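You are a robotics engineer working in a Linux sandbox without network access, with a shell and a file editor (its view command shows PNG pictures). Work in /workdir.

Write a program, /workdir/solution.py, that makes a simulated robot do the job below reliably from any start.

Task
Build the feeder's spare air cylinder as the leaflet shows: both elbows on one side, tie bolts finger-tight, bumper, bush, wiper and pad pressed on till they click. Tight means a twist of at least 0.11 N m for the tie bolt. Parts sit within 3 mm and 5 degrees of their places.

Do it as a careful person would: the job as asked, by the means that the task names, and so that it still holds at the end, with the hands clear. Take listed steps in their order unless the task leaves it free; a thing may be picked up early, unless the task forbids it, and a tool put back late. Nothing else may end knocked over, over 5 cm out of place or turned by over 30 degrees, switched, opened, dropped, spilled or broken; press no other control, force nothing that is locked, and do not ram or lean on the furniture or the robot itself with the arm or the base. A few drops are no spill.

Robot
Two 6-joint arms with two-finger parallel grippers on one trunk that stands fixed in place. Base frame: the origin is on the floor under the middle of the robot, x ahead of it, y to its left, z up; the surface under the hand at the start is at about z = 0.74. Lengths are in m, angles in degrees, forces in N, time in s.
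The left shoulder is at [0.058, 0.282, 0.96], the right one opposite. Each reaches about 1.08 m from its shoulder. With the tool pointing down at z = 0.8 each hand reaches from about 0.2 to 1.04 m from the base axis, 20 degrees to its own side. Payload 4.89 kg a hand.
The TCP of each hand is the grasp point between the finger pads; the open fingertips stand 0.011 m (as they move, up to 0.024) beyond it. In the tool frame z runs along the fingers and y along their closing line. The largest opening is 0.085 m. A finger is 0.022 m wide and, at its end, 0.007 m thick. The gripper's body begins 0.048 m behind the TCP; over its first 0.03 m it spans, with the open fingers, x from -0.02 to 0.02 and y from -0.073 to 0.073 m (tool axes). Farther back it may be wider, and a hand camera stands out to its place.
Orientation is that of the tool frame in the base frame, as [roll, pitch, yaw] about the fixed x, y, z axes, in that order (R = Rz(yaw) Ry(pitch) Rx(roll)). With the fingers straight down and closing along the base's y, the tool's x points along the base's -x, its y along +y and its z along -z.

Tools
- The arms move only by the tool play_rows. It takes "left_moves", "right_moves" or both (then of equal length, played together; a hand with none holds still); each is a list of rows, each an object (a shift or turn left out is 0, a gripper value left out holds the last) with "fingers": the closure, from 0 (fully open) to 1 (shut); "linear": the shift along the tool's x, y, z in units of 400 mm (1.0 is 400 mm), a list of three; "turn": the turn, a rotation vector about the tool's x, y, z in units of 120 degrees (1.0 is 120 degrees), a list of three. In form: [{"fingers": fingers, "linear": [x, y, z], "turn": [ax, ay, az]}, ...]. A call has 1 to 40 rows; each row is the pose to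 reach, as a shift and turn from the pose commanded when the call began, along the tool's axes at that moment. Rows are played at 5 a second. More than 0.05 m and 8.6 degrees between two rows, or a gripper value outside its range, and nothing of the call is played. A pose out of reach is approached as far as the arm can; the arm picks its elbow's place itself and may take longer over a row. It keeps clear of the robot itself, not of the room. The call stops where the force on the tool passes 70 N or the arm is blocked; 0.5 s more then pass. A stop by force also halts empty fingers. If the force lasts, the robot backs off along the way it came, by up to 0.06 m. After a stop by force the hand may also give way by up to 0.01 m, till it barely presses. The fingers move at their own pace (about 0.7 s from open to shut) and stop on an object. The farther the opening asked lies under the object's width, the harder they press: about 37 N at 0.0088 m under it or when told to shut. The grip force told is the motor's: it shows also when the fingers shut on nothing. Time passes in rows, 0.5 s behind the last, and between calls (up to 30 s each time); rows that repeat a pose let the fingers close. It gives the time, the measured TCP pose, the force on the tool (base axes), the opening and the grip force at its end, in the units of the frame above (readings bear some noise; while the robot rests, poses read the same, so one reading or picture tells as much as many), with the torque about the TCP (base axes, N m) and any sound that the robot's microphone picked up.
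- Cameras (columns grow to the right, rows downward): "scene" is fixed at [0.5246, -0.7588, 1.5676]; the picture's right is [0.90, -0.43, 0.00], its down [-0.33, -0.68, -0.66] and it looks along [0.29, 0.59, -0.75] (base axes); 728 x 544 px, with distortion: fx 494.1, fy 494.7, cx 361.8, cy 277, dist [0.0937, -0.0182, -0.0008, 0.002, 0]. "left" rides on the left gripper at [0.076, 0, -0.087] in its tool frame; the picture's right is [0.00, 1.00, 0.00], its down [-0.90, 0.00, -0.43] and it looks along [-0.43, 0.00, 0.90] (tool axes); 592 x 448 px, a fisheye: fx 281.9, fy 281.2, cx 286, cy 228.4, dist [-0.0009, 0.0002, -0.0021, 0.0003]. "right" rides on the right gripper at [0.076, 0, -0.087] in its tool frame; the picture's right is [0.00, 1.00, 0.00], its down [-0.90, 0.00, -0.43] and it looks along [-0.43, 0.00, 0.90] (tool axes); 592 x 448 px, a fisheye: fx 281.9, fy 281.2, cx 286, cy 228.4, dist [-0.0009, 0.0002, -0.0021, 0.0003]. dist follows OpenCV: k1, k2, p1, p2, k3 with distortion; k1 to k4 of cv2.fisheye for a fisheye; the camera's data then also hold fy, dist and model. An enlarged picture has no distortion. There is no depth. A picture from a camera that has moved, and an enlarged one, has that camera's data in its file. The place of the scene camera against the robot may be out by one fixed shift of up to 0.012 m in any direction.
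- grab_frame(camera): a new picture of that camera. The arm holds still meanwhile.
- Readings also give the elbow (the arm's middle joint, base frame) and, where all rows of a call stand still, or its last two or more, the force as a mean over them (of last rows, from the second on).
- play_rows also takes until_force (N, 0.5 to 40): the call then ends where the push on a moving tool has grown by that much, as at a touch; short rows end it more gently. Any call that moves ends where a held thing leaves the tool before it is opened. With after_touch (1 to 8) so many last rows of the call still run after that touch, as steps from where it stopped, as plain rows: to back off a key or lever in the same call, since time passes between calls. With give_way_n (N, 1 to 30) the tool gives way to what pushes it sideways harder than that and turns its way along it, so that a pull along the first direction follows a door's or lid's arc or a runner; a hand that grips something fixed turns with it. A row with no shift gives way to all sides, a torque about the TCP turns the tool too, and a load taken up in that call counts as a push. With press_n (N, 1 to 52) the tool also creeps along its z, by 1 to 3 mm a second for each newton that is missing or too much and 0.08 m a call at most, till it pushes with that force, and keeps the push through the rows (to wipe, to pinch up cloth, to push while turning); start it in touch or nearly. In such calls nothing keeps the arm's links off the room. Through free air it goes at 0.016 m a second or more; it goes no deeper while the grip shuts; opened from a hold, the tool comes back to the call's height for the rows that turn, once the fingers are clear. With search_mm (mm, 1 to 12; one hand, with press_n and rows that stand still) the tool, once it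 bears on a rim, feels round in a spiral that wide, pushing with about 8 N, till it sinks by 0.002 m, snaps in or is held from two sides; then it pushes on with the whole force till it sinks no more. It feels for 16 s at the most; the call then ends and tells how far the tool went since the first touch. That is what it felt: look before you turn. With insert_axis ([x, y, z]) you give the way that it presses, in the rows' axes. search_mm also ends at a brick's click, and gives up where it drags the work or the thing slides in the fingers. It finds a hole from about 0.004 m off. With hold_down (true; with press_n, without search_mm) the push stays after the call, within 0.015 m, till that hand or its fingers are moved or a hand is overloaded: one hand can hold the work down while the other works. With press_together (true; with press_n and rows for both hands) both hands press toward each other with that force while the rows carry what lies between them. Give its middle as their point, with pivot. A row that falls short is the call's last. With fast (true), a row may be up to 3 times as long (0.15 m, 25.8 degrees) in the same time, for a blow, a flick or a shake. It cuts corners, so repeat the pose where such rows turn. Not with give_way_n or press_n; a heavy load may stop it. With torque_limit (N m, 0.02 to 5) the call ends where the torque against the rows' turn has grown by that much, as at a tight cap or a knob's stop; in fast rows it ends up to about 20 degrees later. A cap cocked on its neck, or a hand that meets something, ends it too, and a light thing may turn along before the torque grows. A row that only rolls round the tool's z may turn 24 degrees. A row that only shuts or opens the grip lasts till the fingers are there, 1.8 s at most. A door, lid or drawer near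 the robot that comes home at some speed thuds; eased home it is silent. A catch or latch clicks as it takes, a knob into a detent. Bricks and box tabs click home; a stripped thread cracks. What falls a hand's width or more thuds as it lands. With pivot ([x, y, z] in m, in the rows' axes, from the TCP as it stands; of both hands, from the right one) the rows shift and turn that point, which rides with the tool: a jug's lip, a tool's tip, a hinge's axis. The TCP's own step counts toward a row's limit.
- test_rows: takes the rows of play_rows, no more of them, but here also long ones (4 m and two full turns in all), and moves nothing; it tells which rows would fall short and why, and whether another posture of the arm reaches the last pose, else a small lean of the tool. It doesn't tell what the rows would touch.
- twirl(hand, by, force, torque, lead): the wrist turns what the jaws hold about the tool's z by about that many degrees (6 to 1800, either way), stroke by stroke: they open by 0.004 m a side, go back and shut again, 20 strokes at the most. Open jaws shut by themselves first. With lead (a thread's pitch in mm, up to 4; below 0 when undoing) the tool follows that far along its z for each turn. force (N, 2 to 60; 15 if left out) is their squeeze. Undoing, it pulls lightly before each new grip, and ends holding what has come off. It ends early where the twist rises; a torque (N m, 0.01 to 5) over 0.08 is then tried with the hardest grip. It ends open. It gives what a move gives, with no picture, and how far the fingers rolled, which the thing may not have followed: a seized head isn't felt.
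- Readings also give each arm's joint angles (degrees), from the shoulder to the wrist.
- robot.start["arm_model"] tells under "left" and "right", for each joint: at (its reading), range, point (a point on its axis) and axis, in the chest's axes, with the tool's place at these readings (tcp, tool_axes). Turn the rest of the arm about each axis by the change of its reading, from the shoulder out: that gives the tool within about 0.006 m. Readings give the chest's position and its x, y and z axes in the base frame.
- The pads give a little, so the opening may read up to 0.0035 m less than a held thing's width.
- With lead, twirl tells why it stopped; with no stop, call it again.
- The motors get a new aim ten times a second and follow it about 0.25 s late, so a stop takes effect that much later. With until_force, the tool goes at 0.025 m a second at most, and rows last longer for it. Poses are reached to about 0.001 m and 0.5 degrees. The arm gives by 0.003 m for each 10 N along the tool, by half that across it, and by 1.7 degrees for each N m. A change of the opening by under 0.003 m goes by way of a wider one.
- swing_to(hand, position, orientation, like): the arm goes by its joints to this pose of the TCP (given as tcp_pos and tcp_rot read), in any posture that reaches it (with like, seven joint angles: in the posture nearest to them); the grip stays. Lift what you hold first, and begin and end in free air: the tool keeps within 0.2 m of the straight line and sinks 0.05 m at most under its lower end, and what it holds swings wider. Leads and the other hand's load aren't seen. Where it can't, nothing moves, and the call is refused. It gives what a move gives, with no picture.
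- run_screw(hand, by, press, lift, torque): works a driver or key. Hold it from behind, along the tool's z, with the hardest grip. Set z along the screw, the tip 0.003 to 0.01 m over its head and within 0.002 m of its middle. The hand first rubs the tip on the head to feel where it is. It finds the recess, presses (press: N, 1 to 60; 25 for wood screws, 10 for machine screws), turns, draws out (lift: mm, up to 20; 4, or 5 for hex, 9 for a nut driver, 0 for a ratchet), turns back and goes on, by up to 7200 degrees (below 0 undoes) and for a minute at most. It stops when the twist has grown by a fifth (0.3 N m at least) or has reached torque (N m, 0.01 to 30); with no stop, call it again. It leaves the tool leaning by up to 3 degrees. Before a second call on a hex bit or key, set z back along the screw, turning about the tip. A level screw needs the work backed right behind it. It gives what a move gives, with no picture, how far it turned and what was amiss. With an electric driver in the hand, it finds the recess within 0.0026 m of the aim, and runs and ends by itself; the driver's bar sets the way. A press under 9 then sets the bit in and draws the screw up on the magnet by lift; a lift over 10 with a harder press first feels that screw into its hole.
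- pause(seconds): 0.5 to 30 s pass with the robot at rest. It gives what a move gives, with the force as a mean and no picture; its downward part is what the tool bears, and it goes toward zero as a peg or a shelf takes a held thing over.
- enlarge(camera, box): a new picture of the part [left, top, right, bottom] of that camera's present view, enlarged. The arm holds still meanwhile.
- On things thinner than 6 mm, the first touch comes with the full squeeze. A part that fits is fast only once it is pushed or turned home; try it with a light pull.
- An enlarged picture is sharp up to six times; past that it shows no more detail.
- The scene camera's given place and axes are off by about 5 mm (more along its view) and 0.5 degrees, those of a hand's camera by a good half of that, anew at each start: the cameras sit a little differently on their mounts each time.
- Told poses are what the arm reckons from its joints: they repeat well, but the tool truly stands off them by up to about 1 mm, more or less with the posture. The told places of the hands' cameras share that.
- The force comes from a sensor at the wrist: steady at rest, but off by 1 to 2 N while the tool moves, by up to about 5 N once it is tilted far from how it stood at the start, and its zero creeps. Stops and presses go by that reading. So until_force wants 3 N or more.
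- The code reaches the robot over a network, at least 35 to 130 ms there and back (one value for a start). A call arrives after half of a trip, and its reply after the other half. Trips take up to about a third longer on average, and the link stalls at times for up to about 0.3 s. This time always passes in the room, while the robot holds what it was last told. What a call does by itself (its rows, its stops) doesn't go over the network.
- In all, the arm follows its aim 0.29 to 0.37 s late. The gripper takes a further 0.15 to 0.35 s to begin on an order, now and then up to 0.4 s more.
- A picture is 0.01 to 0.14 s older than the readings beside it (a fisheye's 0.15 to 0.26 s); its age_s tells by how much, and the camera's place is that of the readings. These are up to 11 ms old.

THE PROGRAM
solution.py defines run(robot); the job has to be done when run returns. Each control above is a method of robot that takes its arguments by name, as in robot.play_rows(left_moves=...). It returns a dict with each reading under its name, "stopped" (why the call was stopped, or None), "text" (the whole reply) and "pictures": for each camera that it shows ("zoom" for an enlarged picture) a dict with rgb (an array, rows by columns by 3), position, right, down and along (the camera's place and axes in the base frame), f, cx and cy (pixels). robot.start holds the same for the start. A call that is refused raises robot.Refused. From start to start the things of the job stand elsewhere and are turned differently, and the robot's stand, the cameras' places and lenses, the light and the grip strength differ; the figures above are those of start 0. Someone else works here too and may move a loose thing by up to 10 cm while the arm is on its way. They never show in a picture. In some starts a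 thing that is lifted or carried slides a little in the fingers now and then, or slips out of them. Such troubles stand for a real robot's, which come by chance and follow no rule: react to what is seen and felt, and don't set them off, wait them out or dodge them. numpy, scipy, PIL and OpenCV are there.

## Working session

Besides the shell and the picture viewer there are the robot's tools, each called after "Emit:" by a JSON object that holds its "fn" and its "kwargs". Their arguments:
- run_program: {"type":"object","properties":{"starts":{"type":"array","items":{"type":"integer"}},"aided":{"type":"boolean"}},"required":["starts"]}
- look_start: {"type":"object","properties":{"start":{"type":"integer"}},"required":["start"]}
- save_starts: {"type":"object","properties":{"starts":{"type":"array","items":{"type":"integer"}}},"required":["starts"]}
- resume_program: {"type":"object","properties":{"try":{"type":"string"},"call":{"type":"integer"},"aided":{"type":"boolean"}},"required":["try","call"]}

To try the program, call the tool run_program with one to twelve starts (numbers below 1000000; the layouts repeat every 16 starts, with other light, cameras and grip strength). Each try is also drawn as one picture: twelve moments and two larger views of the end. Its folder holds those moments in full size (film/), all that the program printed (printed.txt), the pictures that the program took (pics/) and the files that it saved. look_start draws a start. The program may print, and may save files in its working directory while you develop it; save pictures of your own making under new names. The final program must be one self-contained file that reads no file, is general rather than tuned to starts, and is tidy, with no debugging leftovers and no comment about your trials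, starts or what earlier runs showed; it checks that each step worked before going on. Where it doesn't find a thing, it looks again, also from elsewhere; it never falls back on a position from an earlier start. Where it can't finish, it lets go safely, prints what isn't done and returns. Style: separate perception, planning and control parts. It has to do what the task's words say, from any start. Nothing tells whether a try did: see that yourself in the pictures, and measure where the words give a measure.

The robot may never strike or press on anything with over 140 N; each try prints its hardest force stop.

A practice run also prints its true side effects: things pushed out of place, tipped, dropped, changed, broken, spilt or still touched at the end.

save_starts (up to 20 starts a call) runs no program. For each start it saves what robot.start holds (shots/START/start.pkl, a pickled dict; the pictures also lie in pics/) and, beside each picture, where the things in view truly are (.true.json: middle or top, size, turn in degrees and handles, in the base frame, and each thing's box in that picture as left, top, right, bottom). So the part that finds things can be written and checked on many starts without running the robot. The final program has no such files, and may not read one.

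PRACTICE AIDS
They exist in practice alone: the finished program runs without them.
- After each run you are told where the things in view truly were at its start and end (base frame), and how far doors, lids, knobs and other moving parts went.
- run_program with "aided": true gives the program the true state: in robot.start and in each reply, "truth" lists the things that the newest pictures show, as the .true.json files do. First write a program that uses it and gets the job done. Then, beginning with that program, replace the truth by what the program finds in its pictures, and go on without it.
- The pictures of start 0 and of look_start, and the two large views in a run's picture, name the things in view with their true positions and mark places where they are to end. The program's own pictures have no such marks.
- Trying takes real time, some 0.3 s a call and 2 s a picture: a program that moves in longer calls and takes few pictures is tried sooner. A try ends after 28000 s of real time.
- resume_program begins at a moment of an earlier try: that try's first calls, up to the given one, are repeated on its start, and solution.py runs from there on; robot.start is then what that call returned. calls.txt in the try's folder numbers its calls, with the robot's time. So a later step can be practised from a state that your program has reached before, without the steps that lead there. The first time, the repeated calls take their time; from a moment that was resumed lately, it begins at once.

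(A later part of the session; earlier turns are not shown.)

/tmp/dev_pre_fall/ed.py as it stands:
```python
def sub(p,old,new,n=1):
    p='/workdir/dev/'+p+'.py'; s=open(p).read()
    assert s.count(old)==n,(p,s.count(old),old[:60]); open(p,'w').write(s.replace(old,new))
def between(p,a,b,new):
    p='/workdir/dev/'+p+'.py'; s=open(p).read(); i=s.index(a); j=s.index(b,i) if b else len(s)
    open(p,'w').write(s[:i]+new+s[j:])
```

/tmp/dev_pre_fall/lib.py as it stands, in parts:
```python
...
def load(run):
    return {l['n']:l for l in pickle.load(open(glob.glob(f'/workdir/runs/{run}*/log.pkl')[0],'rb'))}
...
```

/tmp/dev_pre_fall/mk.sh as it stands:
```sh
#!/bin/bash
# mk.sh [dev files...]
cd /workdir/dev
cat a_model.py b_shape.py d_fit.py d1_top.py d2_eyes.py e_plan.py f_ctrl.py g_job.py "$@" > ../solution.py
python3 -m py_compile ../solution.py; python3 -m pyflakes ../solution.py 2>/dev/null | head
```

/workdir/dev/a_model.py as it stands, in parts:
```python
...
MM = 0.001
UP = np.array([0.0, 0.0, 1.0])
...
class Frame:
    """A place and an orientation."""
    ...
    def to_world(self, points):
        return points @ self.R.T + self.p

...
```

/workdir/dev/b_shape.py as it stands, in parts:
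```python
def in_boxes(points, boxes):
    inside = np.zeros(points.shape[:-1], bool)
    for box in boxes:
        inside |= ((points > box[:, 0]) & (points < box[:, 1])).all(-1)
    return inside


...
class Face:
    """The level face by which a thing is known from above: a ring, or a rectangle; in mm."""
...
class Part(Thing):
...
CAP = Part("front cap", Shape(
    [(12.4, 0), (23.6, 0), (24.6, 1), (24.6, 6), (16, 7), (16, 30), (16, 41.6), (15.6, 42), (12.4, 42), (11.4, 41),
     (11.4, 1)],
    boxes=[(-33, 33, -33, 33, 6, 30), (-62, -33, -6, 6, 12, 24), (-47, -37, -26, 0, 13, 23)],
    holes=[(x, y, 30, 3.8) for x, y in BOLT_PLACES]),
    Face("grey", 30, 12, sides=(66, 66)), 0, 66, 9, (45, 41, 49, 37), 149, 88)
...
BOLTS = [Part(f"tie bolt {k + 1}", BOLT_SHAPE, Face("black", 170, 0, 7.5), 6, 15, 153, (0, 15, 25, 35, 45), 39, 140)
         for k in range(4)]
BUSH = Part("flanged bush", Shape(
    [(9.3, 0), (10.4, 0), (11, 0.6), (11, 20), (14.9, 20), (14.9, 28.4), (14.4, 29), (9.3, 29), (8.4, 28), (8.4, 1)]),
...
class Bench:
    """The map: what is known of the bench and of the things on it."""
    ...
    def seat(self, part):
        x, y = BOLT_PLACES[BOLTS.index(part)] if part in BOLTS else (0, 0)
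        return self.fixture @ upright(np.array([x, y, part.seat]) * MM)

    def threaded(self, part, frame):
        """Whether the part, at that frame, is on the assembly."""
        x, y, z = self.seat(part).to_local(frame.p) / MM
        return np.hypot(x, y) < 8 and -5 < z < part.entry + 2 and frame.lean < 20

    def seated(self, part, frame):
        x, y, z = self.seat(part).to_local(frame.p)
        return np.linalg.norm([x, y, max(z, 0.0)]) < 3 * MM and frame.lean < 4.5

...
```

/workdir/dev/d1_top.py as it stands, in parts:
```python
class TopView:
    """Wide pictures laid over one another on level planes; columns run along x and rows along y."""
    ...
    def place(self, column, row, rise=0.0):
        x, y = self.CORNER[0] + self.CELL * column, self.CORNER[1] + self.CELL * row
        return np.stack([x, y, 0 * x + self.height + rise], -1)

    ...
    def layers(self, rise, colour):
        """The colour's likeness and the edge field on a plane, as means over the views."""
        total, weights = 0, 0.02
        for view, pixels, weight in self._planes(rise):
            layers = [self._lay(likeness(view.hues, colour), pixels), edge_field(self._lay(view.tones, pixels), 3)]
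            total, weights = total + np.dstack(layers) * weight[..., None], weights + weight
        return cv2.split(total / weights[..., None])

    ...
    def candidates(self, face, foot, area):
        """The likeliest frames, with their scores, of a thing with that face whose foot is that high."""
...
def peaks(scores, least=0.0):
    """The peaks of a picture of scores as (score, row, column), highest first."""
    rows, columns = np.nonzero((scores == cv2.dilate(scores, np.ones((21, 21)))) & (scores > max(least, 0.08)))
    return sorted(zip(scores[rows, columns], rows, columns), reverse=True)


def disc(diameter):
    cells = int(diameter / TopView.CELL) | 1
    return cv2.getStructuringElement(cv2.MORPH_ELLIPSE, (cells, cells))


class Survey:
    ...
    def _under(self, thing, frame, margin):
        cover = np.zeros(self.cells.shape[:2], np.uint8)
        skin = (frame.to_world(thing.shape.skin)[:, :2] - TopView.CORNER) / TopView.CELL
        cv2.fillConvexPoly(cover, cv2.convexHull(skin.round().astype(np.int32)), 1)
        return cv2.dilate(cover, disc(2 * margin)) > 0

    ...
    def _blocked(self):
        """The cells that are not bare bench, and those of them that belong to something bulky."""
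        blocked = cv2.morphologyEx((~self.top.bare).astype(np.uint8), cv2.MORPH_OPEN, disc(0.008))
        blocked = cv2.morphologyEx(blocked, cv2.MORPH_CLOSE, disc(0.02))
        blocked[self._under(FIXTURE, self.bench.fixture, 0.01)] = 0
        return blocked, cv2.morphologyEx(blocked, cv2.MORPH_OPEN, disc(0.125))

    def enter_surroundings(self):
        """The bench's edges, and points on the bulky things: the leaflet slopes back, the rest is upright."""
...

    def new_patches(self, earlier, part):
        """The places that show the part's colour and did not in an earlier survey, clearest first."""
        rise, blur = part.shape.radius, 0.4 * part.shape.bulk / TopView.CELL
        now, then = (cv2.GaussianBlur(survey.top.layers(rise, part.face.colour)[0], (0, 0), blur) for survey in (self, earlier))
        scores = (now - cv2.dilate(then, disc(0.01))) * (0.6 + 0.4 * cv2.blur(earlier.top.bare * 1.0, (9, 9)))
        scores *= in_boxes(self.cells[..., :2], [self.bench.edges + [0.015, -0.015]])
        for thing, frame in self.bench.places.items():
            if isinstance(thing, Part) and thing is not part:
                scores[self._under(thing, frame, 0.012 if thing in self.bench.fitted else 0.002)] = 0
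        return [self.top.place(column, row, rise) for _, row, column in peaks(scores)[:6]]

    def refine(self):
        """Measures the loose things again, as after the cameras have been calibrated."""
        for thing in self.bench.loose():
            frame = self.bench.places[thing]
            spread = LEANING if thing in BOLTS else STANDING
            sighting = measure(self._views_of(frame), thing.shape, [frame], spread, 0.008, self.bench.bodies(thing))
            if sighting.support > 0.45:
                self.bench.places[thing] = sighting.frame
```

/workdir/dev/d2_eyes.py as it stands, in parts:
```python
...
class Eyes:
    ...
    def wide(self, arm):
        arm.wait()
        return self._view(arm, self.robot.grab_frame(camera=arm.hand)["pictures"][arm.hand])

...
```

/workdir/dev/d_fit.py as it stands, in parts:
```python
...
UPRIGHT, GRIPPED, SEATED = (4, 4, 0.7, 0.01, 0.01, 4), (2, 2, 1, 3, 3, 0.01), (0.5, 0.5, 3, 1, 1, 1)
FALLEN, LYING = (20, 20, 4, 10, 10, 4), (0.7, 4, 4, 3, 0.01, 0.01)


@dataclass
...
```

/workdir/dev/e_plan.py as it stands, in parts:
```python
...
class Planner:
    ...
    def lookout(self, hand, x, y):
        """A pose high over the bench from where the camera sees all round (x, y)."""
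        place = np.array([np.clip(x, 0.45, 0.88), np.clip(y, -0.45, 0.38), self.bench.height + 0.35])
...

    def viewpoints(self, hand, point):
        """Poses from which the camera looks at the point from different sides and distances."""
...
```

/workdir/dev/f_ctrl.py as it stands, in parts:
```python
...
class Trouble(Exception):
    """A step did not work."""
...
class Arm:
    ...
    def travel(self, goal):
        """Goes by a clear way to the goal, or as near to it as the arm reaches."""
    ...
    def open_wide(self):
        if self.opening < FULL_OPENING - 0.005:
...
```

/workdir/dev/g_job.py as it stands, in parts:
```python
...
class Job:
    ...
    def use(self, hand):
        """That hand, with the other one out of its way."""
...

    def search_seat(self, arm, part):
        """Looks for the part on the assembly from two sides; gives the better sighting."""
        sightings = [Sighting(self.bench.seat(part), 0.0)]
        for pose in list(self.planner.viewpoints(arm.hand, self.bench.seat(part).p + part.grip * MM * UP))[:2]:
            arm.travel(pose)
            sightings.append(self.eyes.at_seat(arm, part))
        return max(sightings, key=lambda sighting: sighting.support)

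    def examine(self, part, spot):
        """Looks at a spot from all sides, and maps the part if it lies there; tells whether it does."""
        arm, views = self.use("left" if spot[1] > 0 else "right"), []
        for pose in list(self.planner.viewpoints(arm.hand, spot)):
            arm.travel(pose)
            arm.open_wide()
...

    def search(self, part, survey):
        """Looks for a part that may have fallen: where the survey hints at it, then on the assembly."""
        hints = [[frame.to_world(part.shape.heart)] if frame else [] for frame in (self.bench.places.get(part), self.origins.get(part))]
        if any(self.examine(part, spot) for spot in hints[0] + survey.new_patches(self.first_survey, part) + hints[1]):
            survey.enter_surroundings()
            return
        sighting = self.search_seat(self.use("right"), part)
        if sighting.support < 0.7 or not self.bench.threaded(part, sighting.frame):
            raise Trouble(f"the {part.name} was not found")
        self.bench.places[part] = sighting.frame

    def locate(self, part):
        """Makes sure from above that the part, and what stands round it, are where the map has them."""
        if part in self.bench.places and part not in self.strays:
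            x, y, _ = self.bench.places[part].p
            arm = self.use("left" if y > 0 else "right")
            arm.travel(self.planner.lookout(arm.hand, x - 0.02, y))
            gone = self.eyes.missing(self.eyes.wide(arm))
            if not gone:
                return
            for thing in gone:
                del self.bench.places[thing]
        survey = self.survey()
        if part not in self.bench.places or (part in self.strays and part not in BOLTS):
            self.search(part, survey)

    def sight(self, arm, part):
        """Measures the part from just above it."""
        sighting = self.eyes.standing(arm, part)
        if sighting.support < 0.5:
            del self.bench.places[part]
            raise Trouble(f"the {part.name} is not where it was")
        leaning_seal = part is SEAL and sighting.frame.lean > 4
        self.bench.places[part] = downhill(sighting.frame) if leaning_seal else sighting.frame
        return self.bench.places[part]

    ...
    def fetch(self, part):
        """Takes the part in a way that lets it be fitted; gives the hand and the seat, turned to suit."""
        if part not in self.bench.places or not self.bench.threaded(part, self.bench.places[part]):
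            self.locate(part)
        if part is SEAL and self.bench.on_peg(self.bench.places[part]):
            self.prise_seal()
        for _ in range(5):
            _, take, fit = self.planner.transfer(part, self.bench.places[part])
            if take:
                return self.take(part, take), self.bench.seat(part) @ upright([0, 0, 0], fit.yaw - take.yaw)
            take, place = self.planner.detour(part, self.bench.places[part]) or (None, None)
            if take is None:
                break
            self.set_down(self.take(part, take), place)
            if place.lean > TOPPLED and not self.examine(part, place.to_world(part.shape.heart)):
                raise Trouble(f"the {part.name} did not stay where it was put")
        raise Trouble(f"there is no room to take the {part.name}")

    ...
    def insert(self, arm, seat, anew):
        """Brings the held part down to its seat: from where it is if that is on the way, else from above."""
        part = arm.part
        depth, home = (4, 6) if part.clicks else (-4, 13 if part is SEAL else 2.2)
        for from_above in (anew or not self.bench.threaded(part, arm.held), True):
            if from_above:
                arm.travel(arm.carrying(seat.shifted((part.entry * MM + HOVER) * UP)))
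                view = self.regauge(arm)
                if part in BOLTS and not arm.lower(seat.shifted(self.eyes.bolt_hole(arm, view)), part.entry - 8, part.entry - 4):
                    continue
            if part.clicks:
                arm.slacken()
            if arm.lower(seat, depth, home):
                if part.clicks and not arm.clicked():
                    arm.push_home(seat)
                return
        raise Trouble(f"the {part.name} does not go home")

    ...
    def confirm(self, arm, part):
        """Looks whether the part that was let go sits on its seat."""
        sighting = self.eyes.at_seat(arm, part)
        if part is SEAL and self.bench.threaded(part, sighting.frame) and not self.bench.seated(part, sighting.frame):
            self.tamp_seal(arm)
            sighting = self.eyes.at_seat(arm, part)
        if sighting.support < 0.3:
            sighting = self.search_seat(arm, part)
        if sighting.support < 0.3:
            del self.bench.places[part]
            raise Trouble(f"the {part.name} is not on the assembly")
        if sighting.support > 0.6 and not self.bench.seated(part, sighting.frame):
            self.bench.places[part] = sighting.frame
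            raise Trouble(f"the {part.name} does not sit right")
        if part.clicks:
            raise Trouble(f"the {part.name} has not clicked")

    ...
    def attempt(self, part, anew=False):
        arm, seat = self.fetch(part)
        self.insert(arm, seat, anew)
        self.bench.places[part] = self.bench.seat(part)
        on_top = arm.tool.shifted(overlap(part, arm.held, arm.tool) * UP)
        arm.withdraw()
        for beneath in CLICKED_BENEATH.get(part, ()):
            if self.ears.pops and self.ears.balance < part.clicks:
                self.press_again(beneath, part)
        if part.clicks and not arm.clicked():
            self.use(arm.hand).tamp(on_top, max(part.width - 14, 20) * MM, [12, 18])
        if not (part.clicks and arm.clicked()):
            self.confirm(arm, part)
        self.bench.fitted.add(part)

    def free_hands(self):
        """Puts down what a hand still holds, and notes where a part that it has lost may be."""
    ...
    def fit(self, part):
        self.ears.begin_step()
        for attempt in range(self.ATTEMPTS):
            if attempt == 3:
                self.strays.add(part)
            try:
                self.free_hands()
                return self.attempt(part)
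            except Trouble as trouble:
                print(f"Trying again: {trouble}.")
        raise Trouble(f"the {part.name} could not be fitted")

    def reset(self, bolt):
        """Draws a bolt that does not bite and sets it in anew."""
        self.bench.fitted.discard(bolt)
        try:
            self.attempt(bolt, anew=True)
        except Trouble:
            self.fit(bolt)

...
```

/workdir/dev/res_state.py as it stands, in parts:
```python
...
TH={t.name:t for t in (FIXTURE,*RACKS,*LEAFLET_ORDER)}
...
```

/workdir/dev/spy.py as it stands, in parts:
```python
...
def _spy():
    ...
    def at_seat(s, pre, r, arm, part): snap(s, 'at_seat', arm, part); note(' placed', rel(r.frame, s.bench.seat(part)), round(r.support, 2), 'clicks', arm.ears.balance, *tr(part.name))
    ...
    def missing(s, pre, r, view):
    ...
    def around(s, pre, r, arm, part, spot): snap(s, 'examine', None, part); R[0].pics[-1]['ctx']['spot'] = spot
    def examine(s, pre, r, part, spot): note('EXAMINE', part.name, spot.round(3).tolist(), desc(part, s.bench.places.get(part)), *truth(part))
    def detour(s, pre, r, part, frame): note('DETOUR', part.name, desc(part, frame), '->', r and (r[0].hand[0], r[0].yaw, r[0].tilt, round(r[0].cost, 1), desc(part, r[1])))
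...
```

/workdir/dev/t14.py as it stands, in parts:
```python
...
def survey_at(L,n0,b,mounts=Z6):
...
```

```bash
cd /workdir; cp -r dev /tmp/dev_bak_2200; cat > /tmp/e.py <<'EOF'
exec(open('/workdir/dev/ed.py').read())
between('g_job','    def search_seat(','    def examine(','''    def search_seat(self, arm, part):
        """Looks for the part on the assembly from two sides, and maps it if it is there; tells whether it is."""
        for pose in list(self.planner.viewpoints(arm.hand, self.bench.seat(part).p + part.grip * MM * UP))[:2]:
            arm.travel(pose)
            arm.open_wide()
            sighting = self.eyes.at_seat(arm, part)
            if sighting.support > SURE and self.bench.threaded(part, sighting.frame):
                self.bench.places[part] = sighting.frame
                return True
        self.bench.places.pop(part, None)
        return False

''')
between('g_job','    def search(self','    def sight(','''    def search(self, part, survey):
        """Looks for a part that may have fallen: where the survey hints at it, then on the assembly."""
        def lies_near(*frames):
            return any(self.examine(part, frame.to_world(part.shape.heart)) for frame in frames if frame)

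        if not (lies_near(self.bench.places.get(part))
                or any(self.examine(part, spot) for spot in survey.hints(self.first_survey, part))
                or self.search_seat(self.use("right"), part)
                or lies_near(self.origins.get(part), self.bench.seat(part))):
            raise Trouble(f"the {part.name} was not found")
        survey.enter_surroundings()

    def locate(self, part):
        """Makes sure that the part, and what stands round it, are where the map has them."""
        frame = self.bench.places.get(part)
        if frame and self.bench.threaded(part, frame):
            if part not in self.strays or self.search_seat(self.use("right"), part):
                return
        elif frame and part not in self.strays:
            arm = self.use("left" if frame.p[1] > 0 else "right")
            arm.travel(self.planner.lookout(arm.hand, frame.p[0] - 0.02, frame.p[1]))
            gone = self.eyes.missing(self.eyes.wide(arm))
            if not gone:
                return
            for thing in gone:
                del self.bench.places[thing]
        survey = self.survey()
        if part not in self.bench.places or (part in self.strays and part not in BOLTS):
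            self.search(part, survey)

''')
sub('g_job','''        if part not in self.bench.places or not self.bench.threaded(part, self.bench.places[part]):
            self.locate(part)
''','')
between('g_job','        if sighting.support < 0.3:\n            sighting = self.search_seat','        if part.clicks:\n            raise Trouble(f"the {part.name} has not','''        if sighting.support > SURE:
            self.bench.places[part] = sighting.frame
        elif not self.search_seat(arm, part):
            raise Trouble(f"the {part.name} is not on the assembly")
        if not self.bench.seated(part, self.bench.places[part]):
            raise Trouble(f"the {part.name} does not sit right")
''')
sub('g_job','''            self.confirm(arm, part)
        self.bench.fitted.add(part)
''','''            self.confirm(arm, part)
        self.bench.enter_fitted(part)
''')
sub('g_job','''                self.free_hands()
                return self.attempt(part)
''','''                self.free_hands()
                self.locate(part)
                fell_home = part in self.strays and self.bench.seated(part, self.bench.places[part])
                if fell_home and not part.clicks and part is not CAP and self.search_seat(self.use("left"), part):
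                    return self.bench.enter_fitted(part)
                return self.attempt(part)
''')
sub('b_shape','''    def threaded(self''','''    def enter_fitted(self, part):
        self.places[part] = self.seat(part)
        self.fitted.add(part)

    def threaded(self''')
sub('d_fit','''FALLEN, LYING = (20, 20, 4, 10, 10, 4), (0.7, 4, 4, 3, 0.01, 0.01)
''','''FALLEN, LYING = (20, 20, 4, 10, 10, 4), (0.7, 4, 4, 3, 0.01, 0.01)
SURE = 0.68      # more support than the edges of other things give by chance
''')
EOF
python3 /tmp/e.py; dev/mk.sh rec.py spy.py; cat dev/lib.py; python3 dev/f9.py
```

```text
import pickle,sys,glob,json,time
for f in 'a_model b_shape d_fit d1_top d2_eyes e_plan f_ctrl g_job rec dbg'.split(): exec(open(f'/workdir/dev/{f}.py').read())
def load(run):
    return {l['n']:l for l in pickle.load(open(glob.glob(f'/workdir/runs/{run}*/log.pkl')[0],'rb'))}
def toolof(l,h): return Frame(np.array(l['readings'][h+'_tcp_pos']),Rotation.from_euler('xyz',l['readings'][h+'_tcp_rot'],degrees=True).as_matrix())
def viewof(l,mounts):
    p=dict(l,rgb=cv2.imdecode(l['jpg'],1)); h=l['cam']; tool=toolof(l,h)
    fr=Frame(tool.to_world(CAMERA_PLACE),told_frame(p).R).nudged(mounts[h])
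    return View(p,h,fr,(Gripper(l['readings'][h+'_opening'],0.7*MM),tool)),tool
Z6={h:np.zeros(6) for h in HANDS}
def truths(L):
    T={}
    for l in L.values():
        for t in l.get('truth') or []: T[(t['name'],round(t['centre'][1],2) if t['name']=='tie bolt' else 0)]=t
    out={}; k=0
    for (n,_),t in T.items():
        c=np.array(t['centre']); c[2]=t['foot_top_z'][0]
        if n=='tie bolt': k+=1; n=f'tie bolt {k}'
        out[n]=(upright(c,t['yaw']+90)@upright([0.0145,0,0]) if n=='front cap' else upright(c,t['yaw']),t)
    return out
cur    4:000000000000000x00020007x03 barrel:000000 bush:000000000 pad:00000 tube:4000 cushion:0000 rod:0000000 cap:0
nb     4:000000000000000x00010007x02 barrel:000000 bush:000000000 pad:00000 tube:3000 cushion:0000 rod:0000000 cap:0
dog    4:000000000000000400010004x02 barrel:000000 bush:000000000 pad:00000 tube:3000 cushion:0000 rod:0000000 cap:0
e1     4:000000000000000300010004902 barrel:000000 bush:000000000 pad:00000 tube:2000 cushion:0000 rod:000x00x cap:0
de     4:000000000000000x000x0002x01 barrel:000000 bush:000000000 pad:00000 tube:2000 cushion:1001 rod:001x00x cap:0
ed     4:000000000000000x000x0003x00 barrel:000000 bush:000000000 pad:00000 tube:1000 cushion:1001 rod:001x00x cap:0
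sq ed  4:000000000000000x00030003x00 barrel:000000 bush:000000000 pad:00000 tube:2000 cushion:1001 rod:000x00x cap:0
```

```bash
cd /workdir; cat > /tmp/e.py <<'EOF'
exec(open('/workdir/dev/ed.py').read())
between('g_job','    def search(self','    def locate(','''    def search(self, part, survey):
        """Looks for a part that may have fallen: where the survey hints at it, where it came from, on the assembly."""
        mapped, origin = ([frame.to_world(part.shape.heart)] if frame else []
                          for frame in (self.bench.places.get(part), self.origins.get(part)))
        spots = mapped + survey.hints(self.first_survey, part) + origin
        if not (any(self.examine(part, spot) for spot in spots) or self.search_seat(self.use("right"), part)):
            raise Trouble(f"the {part.name} was not found")
        survey.enter_surroundings()

''')
between('g_job','                fell_home =','            except Trouble as trouble:','''                if not self.fell_home(part):
                    self.attempt(part)
                return self.bench.enter_fitted(part)
''')
sub('g_job','''            self.confirm(arm, part)
        self.bench.enter_fitted(part)
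''','''            self.confirm(arm, part)

    def fell_home(self, part):
        """Whether a part that was lost has been found right on its seat, with nothing more to be done to it."""
        return (part in self.strays and part is not CAP and self.ears.balance >= part.clicks
                and self.bench.seated(part, self.bench.places[part]))
''')
sub('g_job','''            self.attempt(bolt, anew=True)
''','''            self.attempt(bolt, anew=True)
            self.bench.enter_fitted(bolt)
''')
between('d1_top','    def new_patches','    def refine','''    def hints(self, earlier, part):
        """Where the part may lie, likeliest first: at patches of its colour that an earlier survey did not show."""
        rise, blur = part.shape.radius, 0.4 * part.shape.bulk / TopView.CELL
        area = in_boxes(self.cells[..., :2], [self.bench.edges + [0.015, -0.015]]) * (1.0 - earlier._blocked()[1])
        for thing, frame in self.bench.places.items():
            if isinstance(thing, Part) and thing is not part:
                area[self._under(thing, frame, 0.012 if thing in self.bench.fitted else 0.002)] = 0
        now, then = (cv2.GaussianBlur(survey.top.layers(rise, part.face.colour)[0], (0, 0), blur) for survey in (self, earlier))
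        gain, was_bare = now - cv2.dilate(then, disc(0.01)), cv2.blur(earlier.top.bare * 1.0, (9, 9))
        scores = (gain - cv2.GaussianBlur(np.maximum(gain, 0), (0, 0), 3 * blur)) * (0.6 + 0.4 * was_bare) * area
        spots = [self.top.place(column, row, rise) for _, row, column in peaks(scores)[:8]]
        if part in BOLTS:
            shanks = self.top.candidates(LYING_SHANK, 0, area * was_bare)[:2]
            spots[2:2] = [shank.to_world(np.array([end, 0, rise])) for _, shank in shanks for end in (-0.085, 0.085)]
        return spots

''')
sub('b_shape','''BUSH = Part(''','''LYING_SHANK = Face("grey", 5, sides=(144, 6))
BUSH = Part(''')
EOF
python3 /tmp/e.py; dev/mk.sh rec.py spy.py
cat > dev/f10.py <<'EOF'
import sys
A=sys.argv[1:]; sys.argv=sys.argv[:1]
exec(open('/workdir/dev/t14.py').read())
for r,n in [('041_start22',438),('041_start22',558),('041_start24',593),('041_start21',367)]:
    L=load(r); ns=[k for k,l in L.items() if l.get('model')=='fisheye' and 'ctx' not in l and (n is None or k<n)][-6:]
    mounts=[l for l in L.values() if 'ctx' in l][-1]['ctx']['mounts']
    b=Bench(.74)
    c=[l for k,l in L.items() if 'ctx' in l and k>ns[-1]]
    b.places={TH[k]:Frame(*f) for k,f in c[0]['ctx']['places'].items()}; b.fitted={TH[k] for k in c[0]['ctx']['fitted']}
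    S0=survey_at(L,0,b,mounts); S=survey_at(L,ns[0],b,mounts); S.enter_surroundings()
    T={(t['name'],round(t['centre'][0],2),round(t['centre'][1],2)):t for k in ns for t in L[k]['truth']}
    ts=[t for t in T.values() if t['name']=='tie bolt' and t['tilt']>20]
    t0=time.time(); H=S.hints(S0,BOLTS[3])
    print(r,n,[t['centre'] for t in ts],round(time.time()-t0,1),[[int(1000*np.linalg.norm(h[:2]-t['centre'][:2])) for t in ts] for h in H])
EOF
OMP_NUM_THREADS=1 python3 dev/f10.py
```

```text
041_start22 438 [[0.896, -0.131, 0.746]] 1.5 [[230], [13], [75], [94], [20], [149], [253], [623], [75], [164], [230], [145]]
041_start22 558 [[0.896, -0.131, 0.746]] 1.5 [[232], [693], [75], [94], [195], [364], [220], [655], [627], [7], [197], [157]]
041_start24 593 [[0.716, -0.196, 0.761]] 1.5 [[266], [834], [333], [478], [389], [540], [70], [64], [70], [212], [304]]
041_start21 367 [[0.885, -0.166, 0.745]] 1.5 [[70], [342], [297], [467], [49], [217], [282], [250], [43], [113], [124], [223]]
```

```bash
cd /workdir; sed -n 72,135p dev/g_job.py; sed -n '/def confirm/,/def tighten/p' dev/g_job.py; dev/mk.sh rec.py spy.py; wc -l solution.py; grep -n "truth" solution.py | cut -c1-120
```

```text
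    def calibrate(self, arm):
        for _ in range(3):
            views = []
            for pose in self.planner.viewpoints(arm.hand, self.bench.fixture.p + 0.04 * UP):
                arm.travel(pose)
                views.append(self.eyes.close_up(arm, FIXTURE.shape, self.bench.fixture, 0.016, (0.035, 1)))
            sighting = self.eyes.calibrate(arm.hand, views)
            if sighting.support > 0.5:
                self.bench.places[FIXTURE] = sighting.frame
                return sighting
        raise Trouble("the fixture could not be measured")

    def search_seat(self, arm, part):
        """Looks for the part on the assembly from two sides, and maps it if it is there; tells whether it is."""
        for pose in list(self.planner.viewpoints(arm.hand, self.bench.seat(part).p + part.grip * MM * UP))[:2]:
            arm.travel(pose)
            arm.open_wide()
            sighting = self.eyes.at_seat(arm, part)
            if sighting.support > SURE and self.bench.threaded(part, sighting.frame):
                self.bench.places[part] = sighting.frame
                return True
        self.bench.places.pop(part, None)
        return False

    def examine(self, part, spot):
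        """Looks at a spot from all sides, and maps the part if it lies there; tells whether it does."""
        arm, views = self.use("left" if spot[1] > 0 else "right"), []
        for pose in list(self.planner.viewpoints(arm.hand, spot)):
            arm.travel(pose)
            arm.open_wide()
            views.append(self.eyes.around(arm, part, spot))
        self.bench.places.pop(part, None)
        frame = measure_fallen(views, part, spot, self.bench)
        if frame:
            self.bench.places[part] = frame
        return frame is not None

    def search(self, part, survey):
        """Looks for a part that may have fallen: where the survey hints at it, where it came from, on the assembly."""
        mapped, origin = ([frame.to_world(part.shape.heart)] if frame else []
                          for frame in (self.bench.places.get(part), self.origins.get(part)))
        spots = mapped + survey.hints(self.first_survey, part) + origin
        if not (any(self.examine(part, spot) for spot in spots) or self.search_seat(self.use("right"), part)):
            raise Trouble(f"the {part.name} was not found")
        survey.enter_surroundings()

    def locate(self, part):
        """Makes sure that the part, and what stands round it, are where the map has them."""
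        frame = self.bench.places.get(part)
        if frame and self.bench.threaded(part, frame):
            if part not in self.strays or self.search_seat(self.use("right"), part):
                return
        elif frame and part not in self.strays:
            arm = self.use("left" if frame.p[1] > 0 else "right")
            arm.travel(self.planner.lookout(arm.hand, frame.p[0] - 0.02, frame.p[1]))
            gone = self.eyes.missing(self.eyes.wide(arm))
            if not gone:
                return
            for thing in gone:
                del self.bench.places[thing]
        survey = self.survey()
        if part not in self.bench.places or (part in self.strays and part not in BOLTS):
            self.search(part, survey)

    def confirm(self, arm, part):
        """Looks whether the part that was let go sits on its seat."""
        sighting = self.eyes.at_seat(arm, part)
        if part is SEAL and self.bench.threaded(part, sighting.frame) and not self.bench.seated(part, sighting.frame):
            self.tamp_seal(arm)
            sighting = self.eyes.at_seat(arm, part)
        if sighting.support > SURE:
            self.bench.places[part] = sighting.frame
        elif not self.search_seat(arm, part):
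            raise Trouble(f"the {part.name} is not on the assembly")
        if not self.bench.seated(part, self.bench.places[part]):
            raise Trouble(f"the {part.name} does not sit right")
        if part.clicks:
            raise Trouble(f"the {part.name} has not clicked")

    def press_again(self, part, above):
        """Grips a part that may have sprung loose under a later one, and pushes it home."""
        seat, grasp = self.bench.seat(part), self.planner.regripping(part, above)
        if grasp is None:
            raise Trouble(f"there is no room to press the {part.name} again")
        arm, rise = self.use(grasp.hand), part.entry * MM + HOVER
        arm.set_opening(grasp.opening)
        arm.travel(grasp.tool(part, seat).shifted(rise * UP))
        arm.grip(part, seat, grasp, lightly=True)
        arm.push_home(seat.shifted(-0.002 * UP))
        arm.let_go(grasp.opening)
        arm.rise(rise)

    def attempt(self, part, anew=False):
        arm, seat = self.fetch(part)
        self.insert(arm, seat, anew)
        self.bench.places[part] = self.bench.seat(part)
        on_top = arm.tool.shifted(overlap(part, arm.held, arm.tool) * UP)
        arm.withdraw()
        for beneath in CLICKED_BENEATH.get(part, ()):
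            if self.ears.pops and self.ears.balance < part.clicks:
                self.press_again(beneath, part)
        if part.clicks and not arm.clicked():
            self.use(arm.hand).tamp(on_top, max(part.width - 14, 20) * MM, [12, 18])
        if not (part.clicks and arm.clicked()):
            self.confirm(arm, part)

    def fell_home(self, part):
        """Whether a part that was lost has been found right on its seat, with nothing more to be done to it."""
        return (part in self.strays and part is not CAP and self.ears.balance >= part.clicks
                and self.bench.seated(part, self.bench.places[part]))

    def free_hands(self):
        """Puts down what a hand still holds, and notes where a part that it has lost may be."""
        for arm in self.hands.values():
            part = arm.part
            if part is None:
                continue
            if arm.holds(part):
                origin = self.origins.get(part) or upright(self.planner.free_spots(arm.hand, part)[0])
                pegged = part.foot and part not in BOLTS
                self.set_down(arm, pegged and self.planner.putting_down(part, arm.grasp) or origin)
                continue
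            self.strays.add(part)
            if np.linalg.norm((arm.held.p - self.bench.seat(part).p)[:2]) < 0.012:
                self.bench.places[part] = self.bench.seat(part)
            arm.let_go()

    def fit(self, part):
        self.ears.begin_step()
        for attempt in range(self.ATTEMPTS):
            if attempt == 3:
                self.strays.add(part)
            try:
                self.free_hands()
                self.locate(part)
                if not self.fell_home(part):
                    self.attempt(part)
                return self.bench.enter_fitted(part)
            except Trouble as trouble:
                print(f"Trying again: {trouble}.")
        raise Trouble(f"the {part.name} could not be fitted")

    def reset(self, bolt):
        """Draws a bolt that does not bite and sets it in anew."""
        self.bench.fitted.discard(bolt)
        try:
            self.attempt(bolt, anew=True)
            self.bench.enter_fitted(bolt)
        except Trouble:
            self.fit(bolt)

    def tighten(self, bolt):
2297 solution.py
2219:        s._r = robot; s.start = robot.start; s.Refused = robot.Refused; s.last = dict(robot.start); s.n = 0; s.pics
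2235:                s.pics.append(dict(q, n=s.n, cam=k.get('camera'), truth=r.get('truth'), readings={a: b for a, b in 
2262:        return [(t['centre'], t['foot_top_z'][0], t['tilt']) for t in R[0].last.get('truth') or [] if t['name'] in 
2283:    def truth(part):
2284:        return [(t['centre'], t['tilt']) for t in R[0].last.get('truth') or [] if t['name'] in part.name and (t['ti
2287:    def examine(s, pre, r, part, spot): note('EXAMINE', part.name, spot.round(3).tolist(), desc(part, s.bench.place
```

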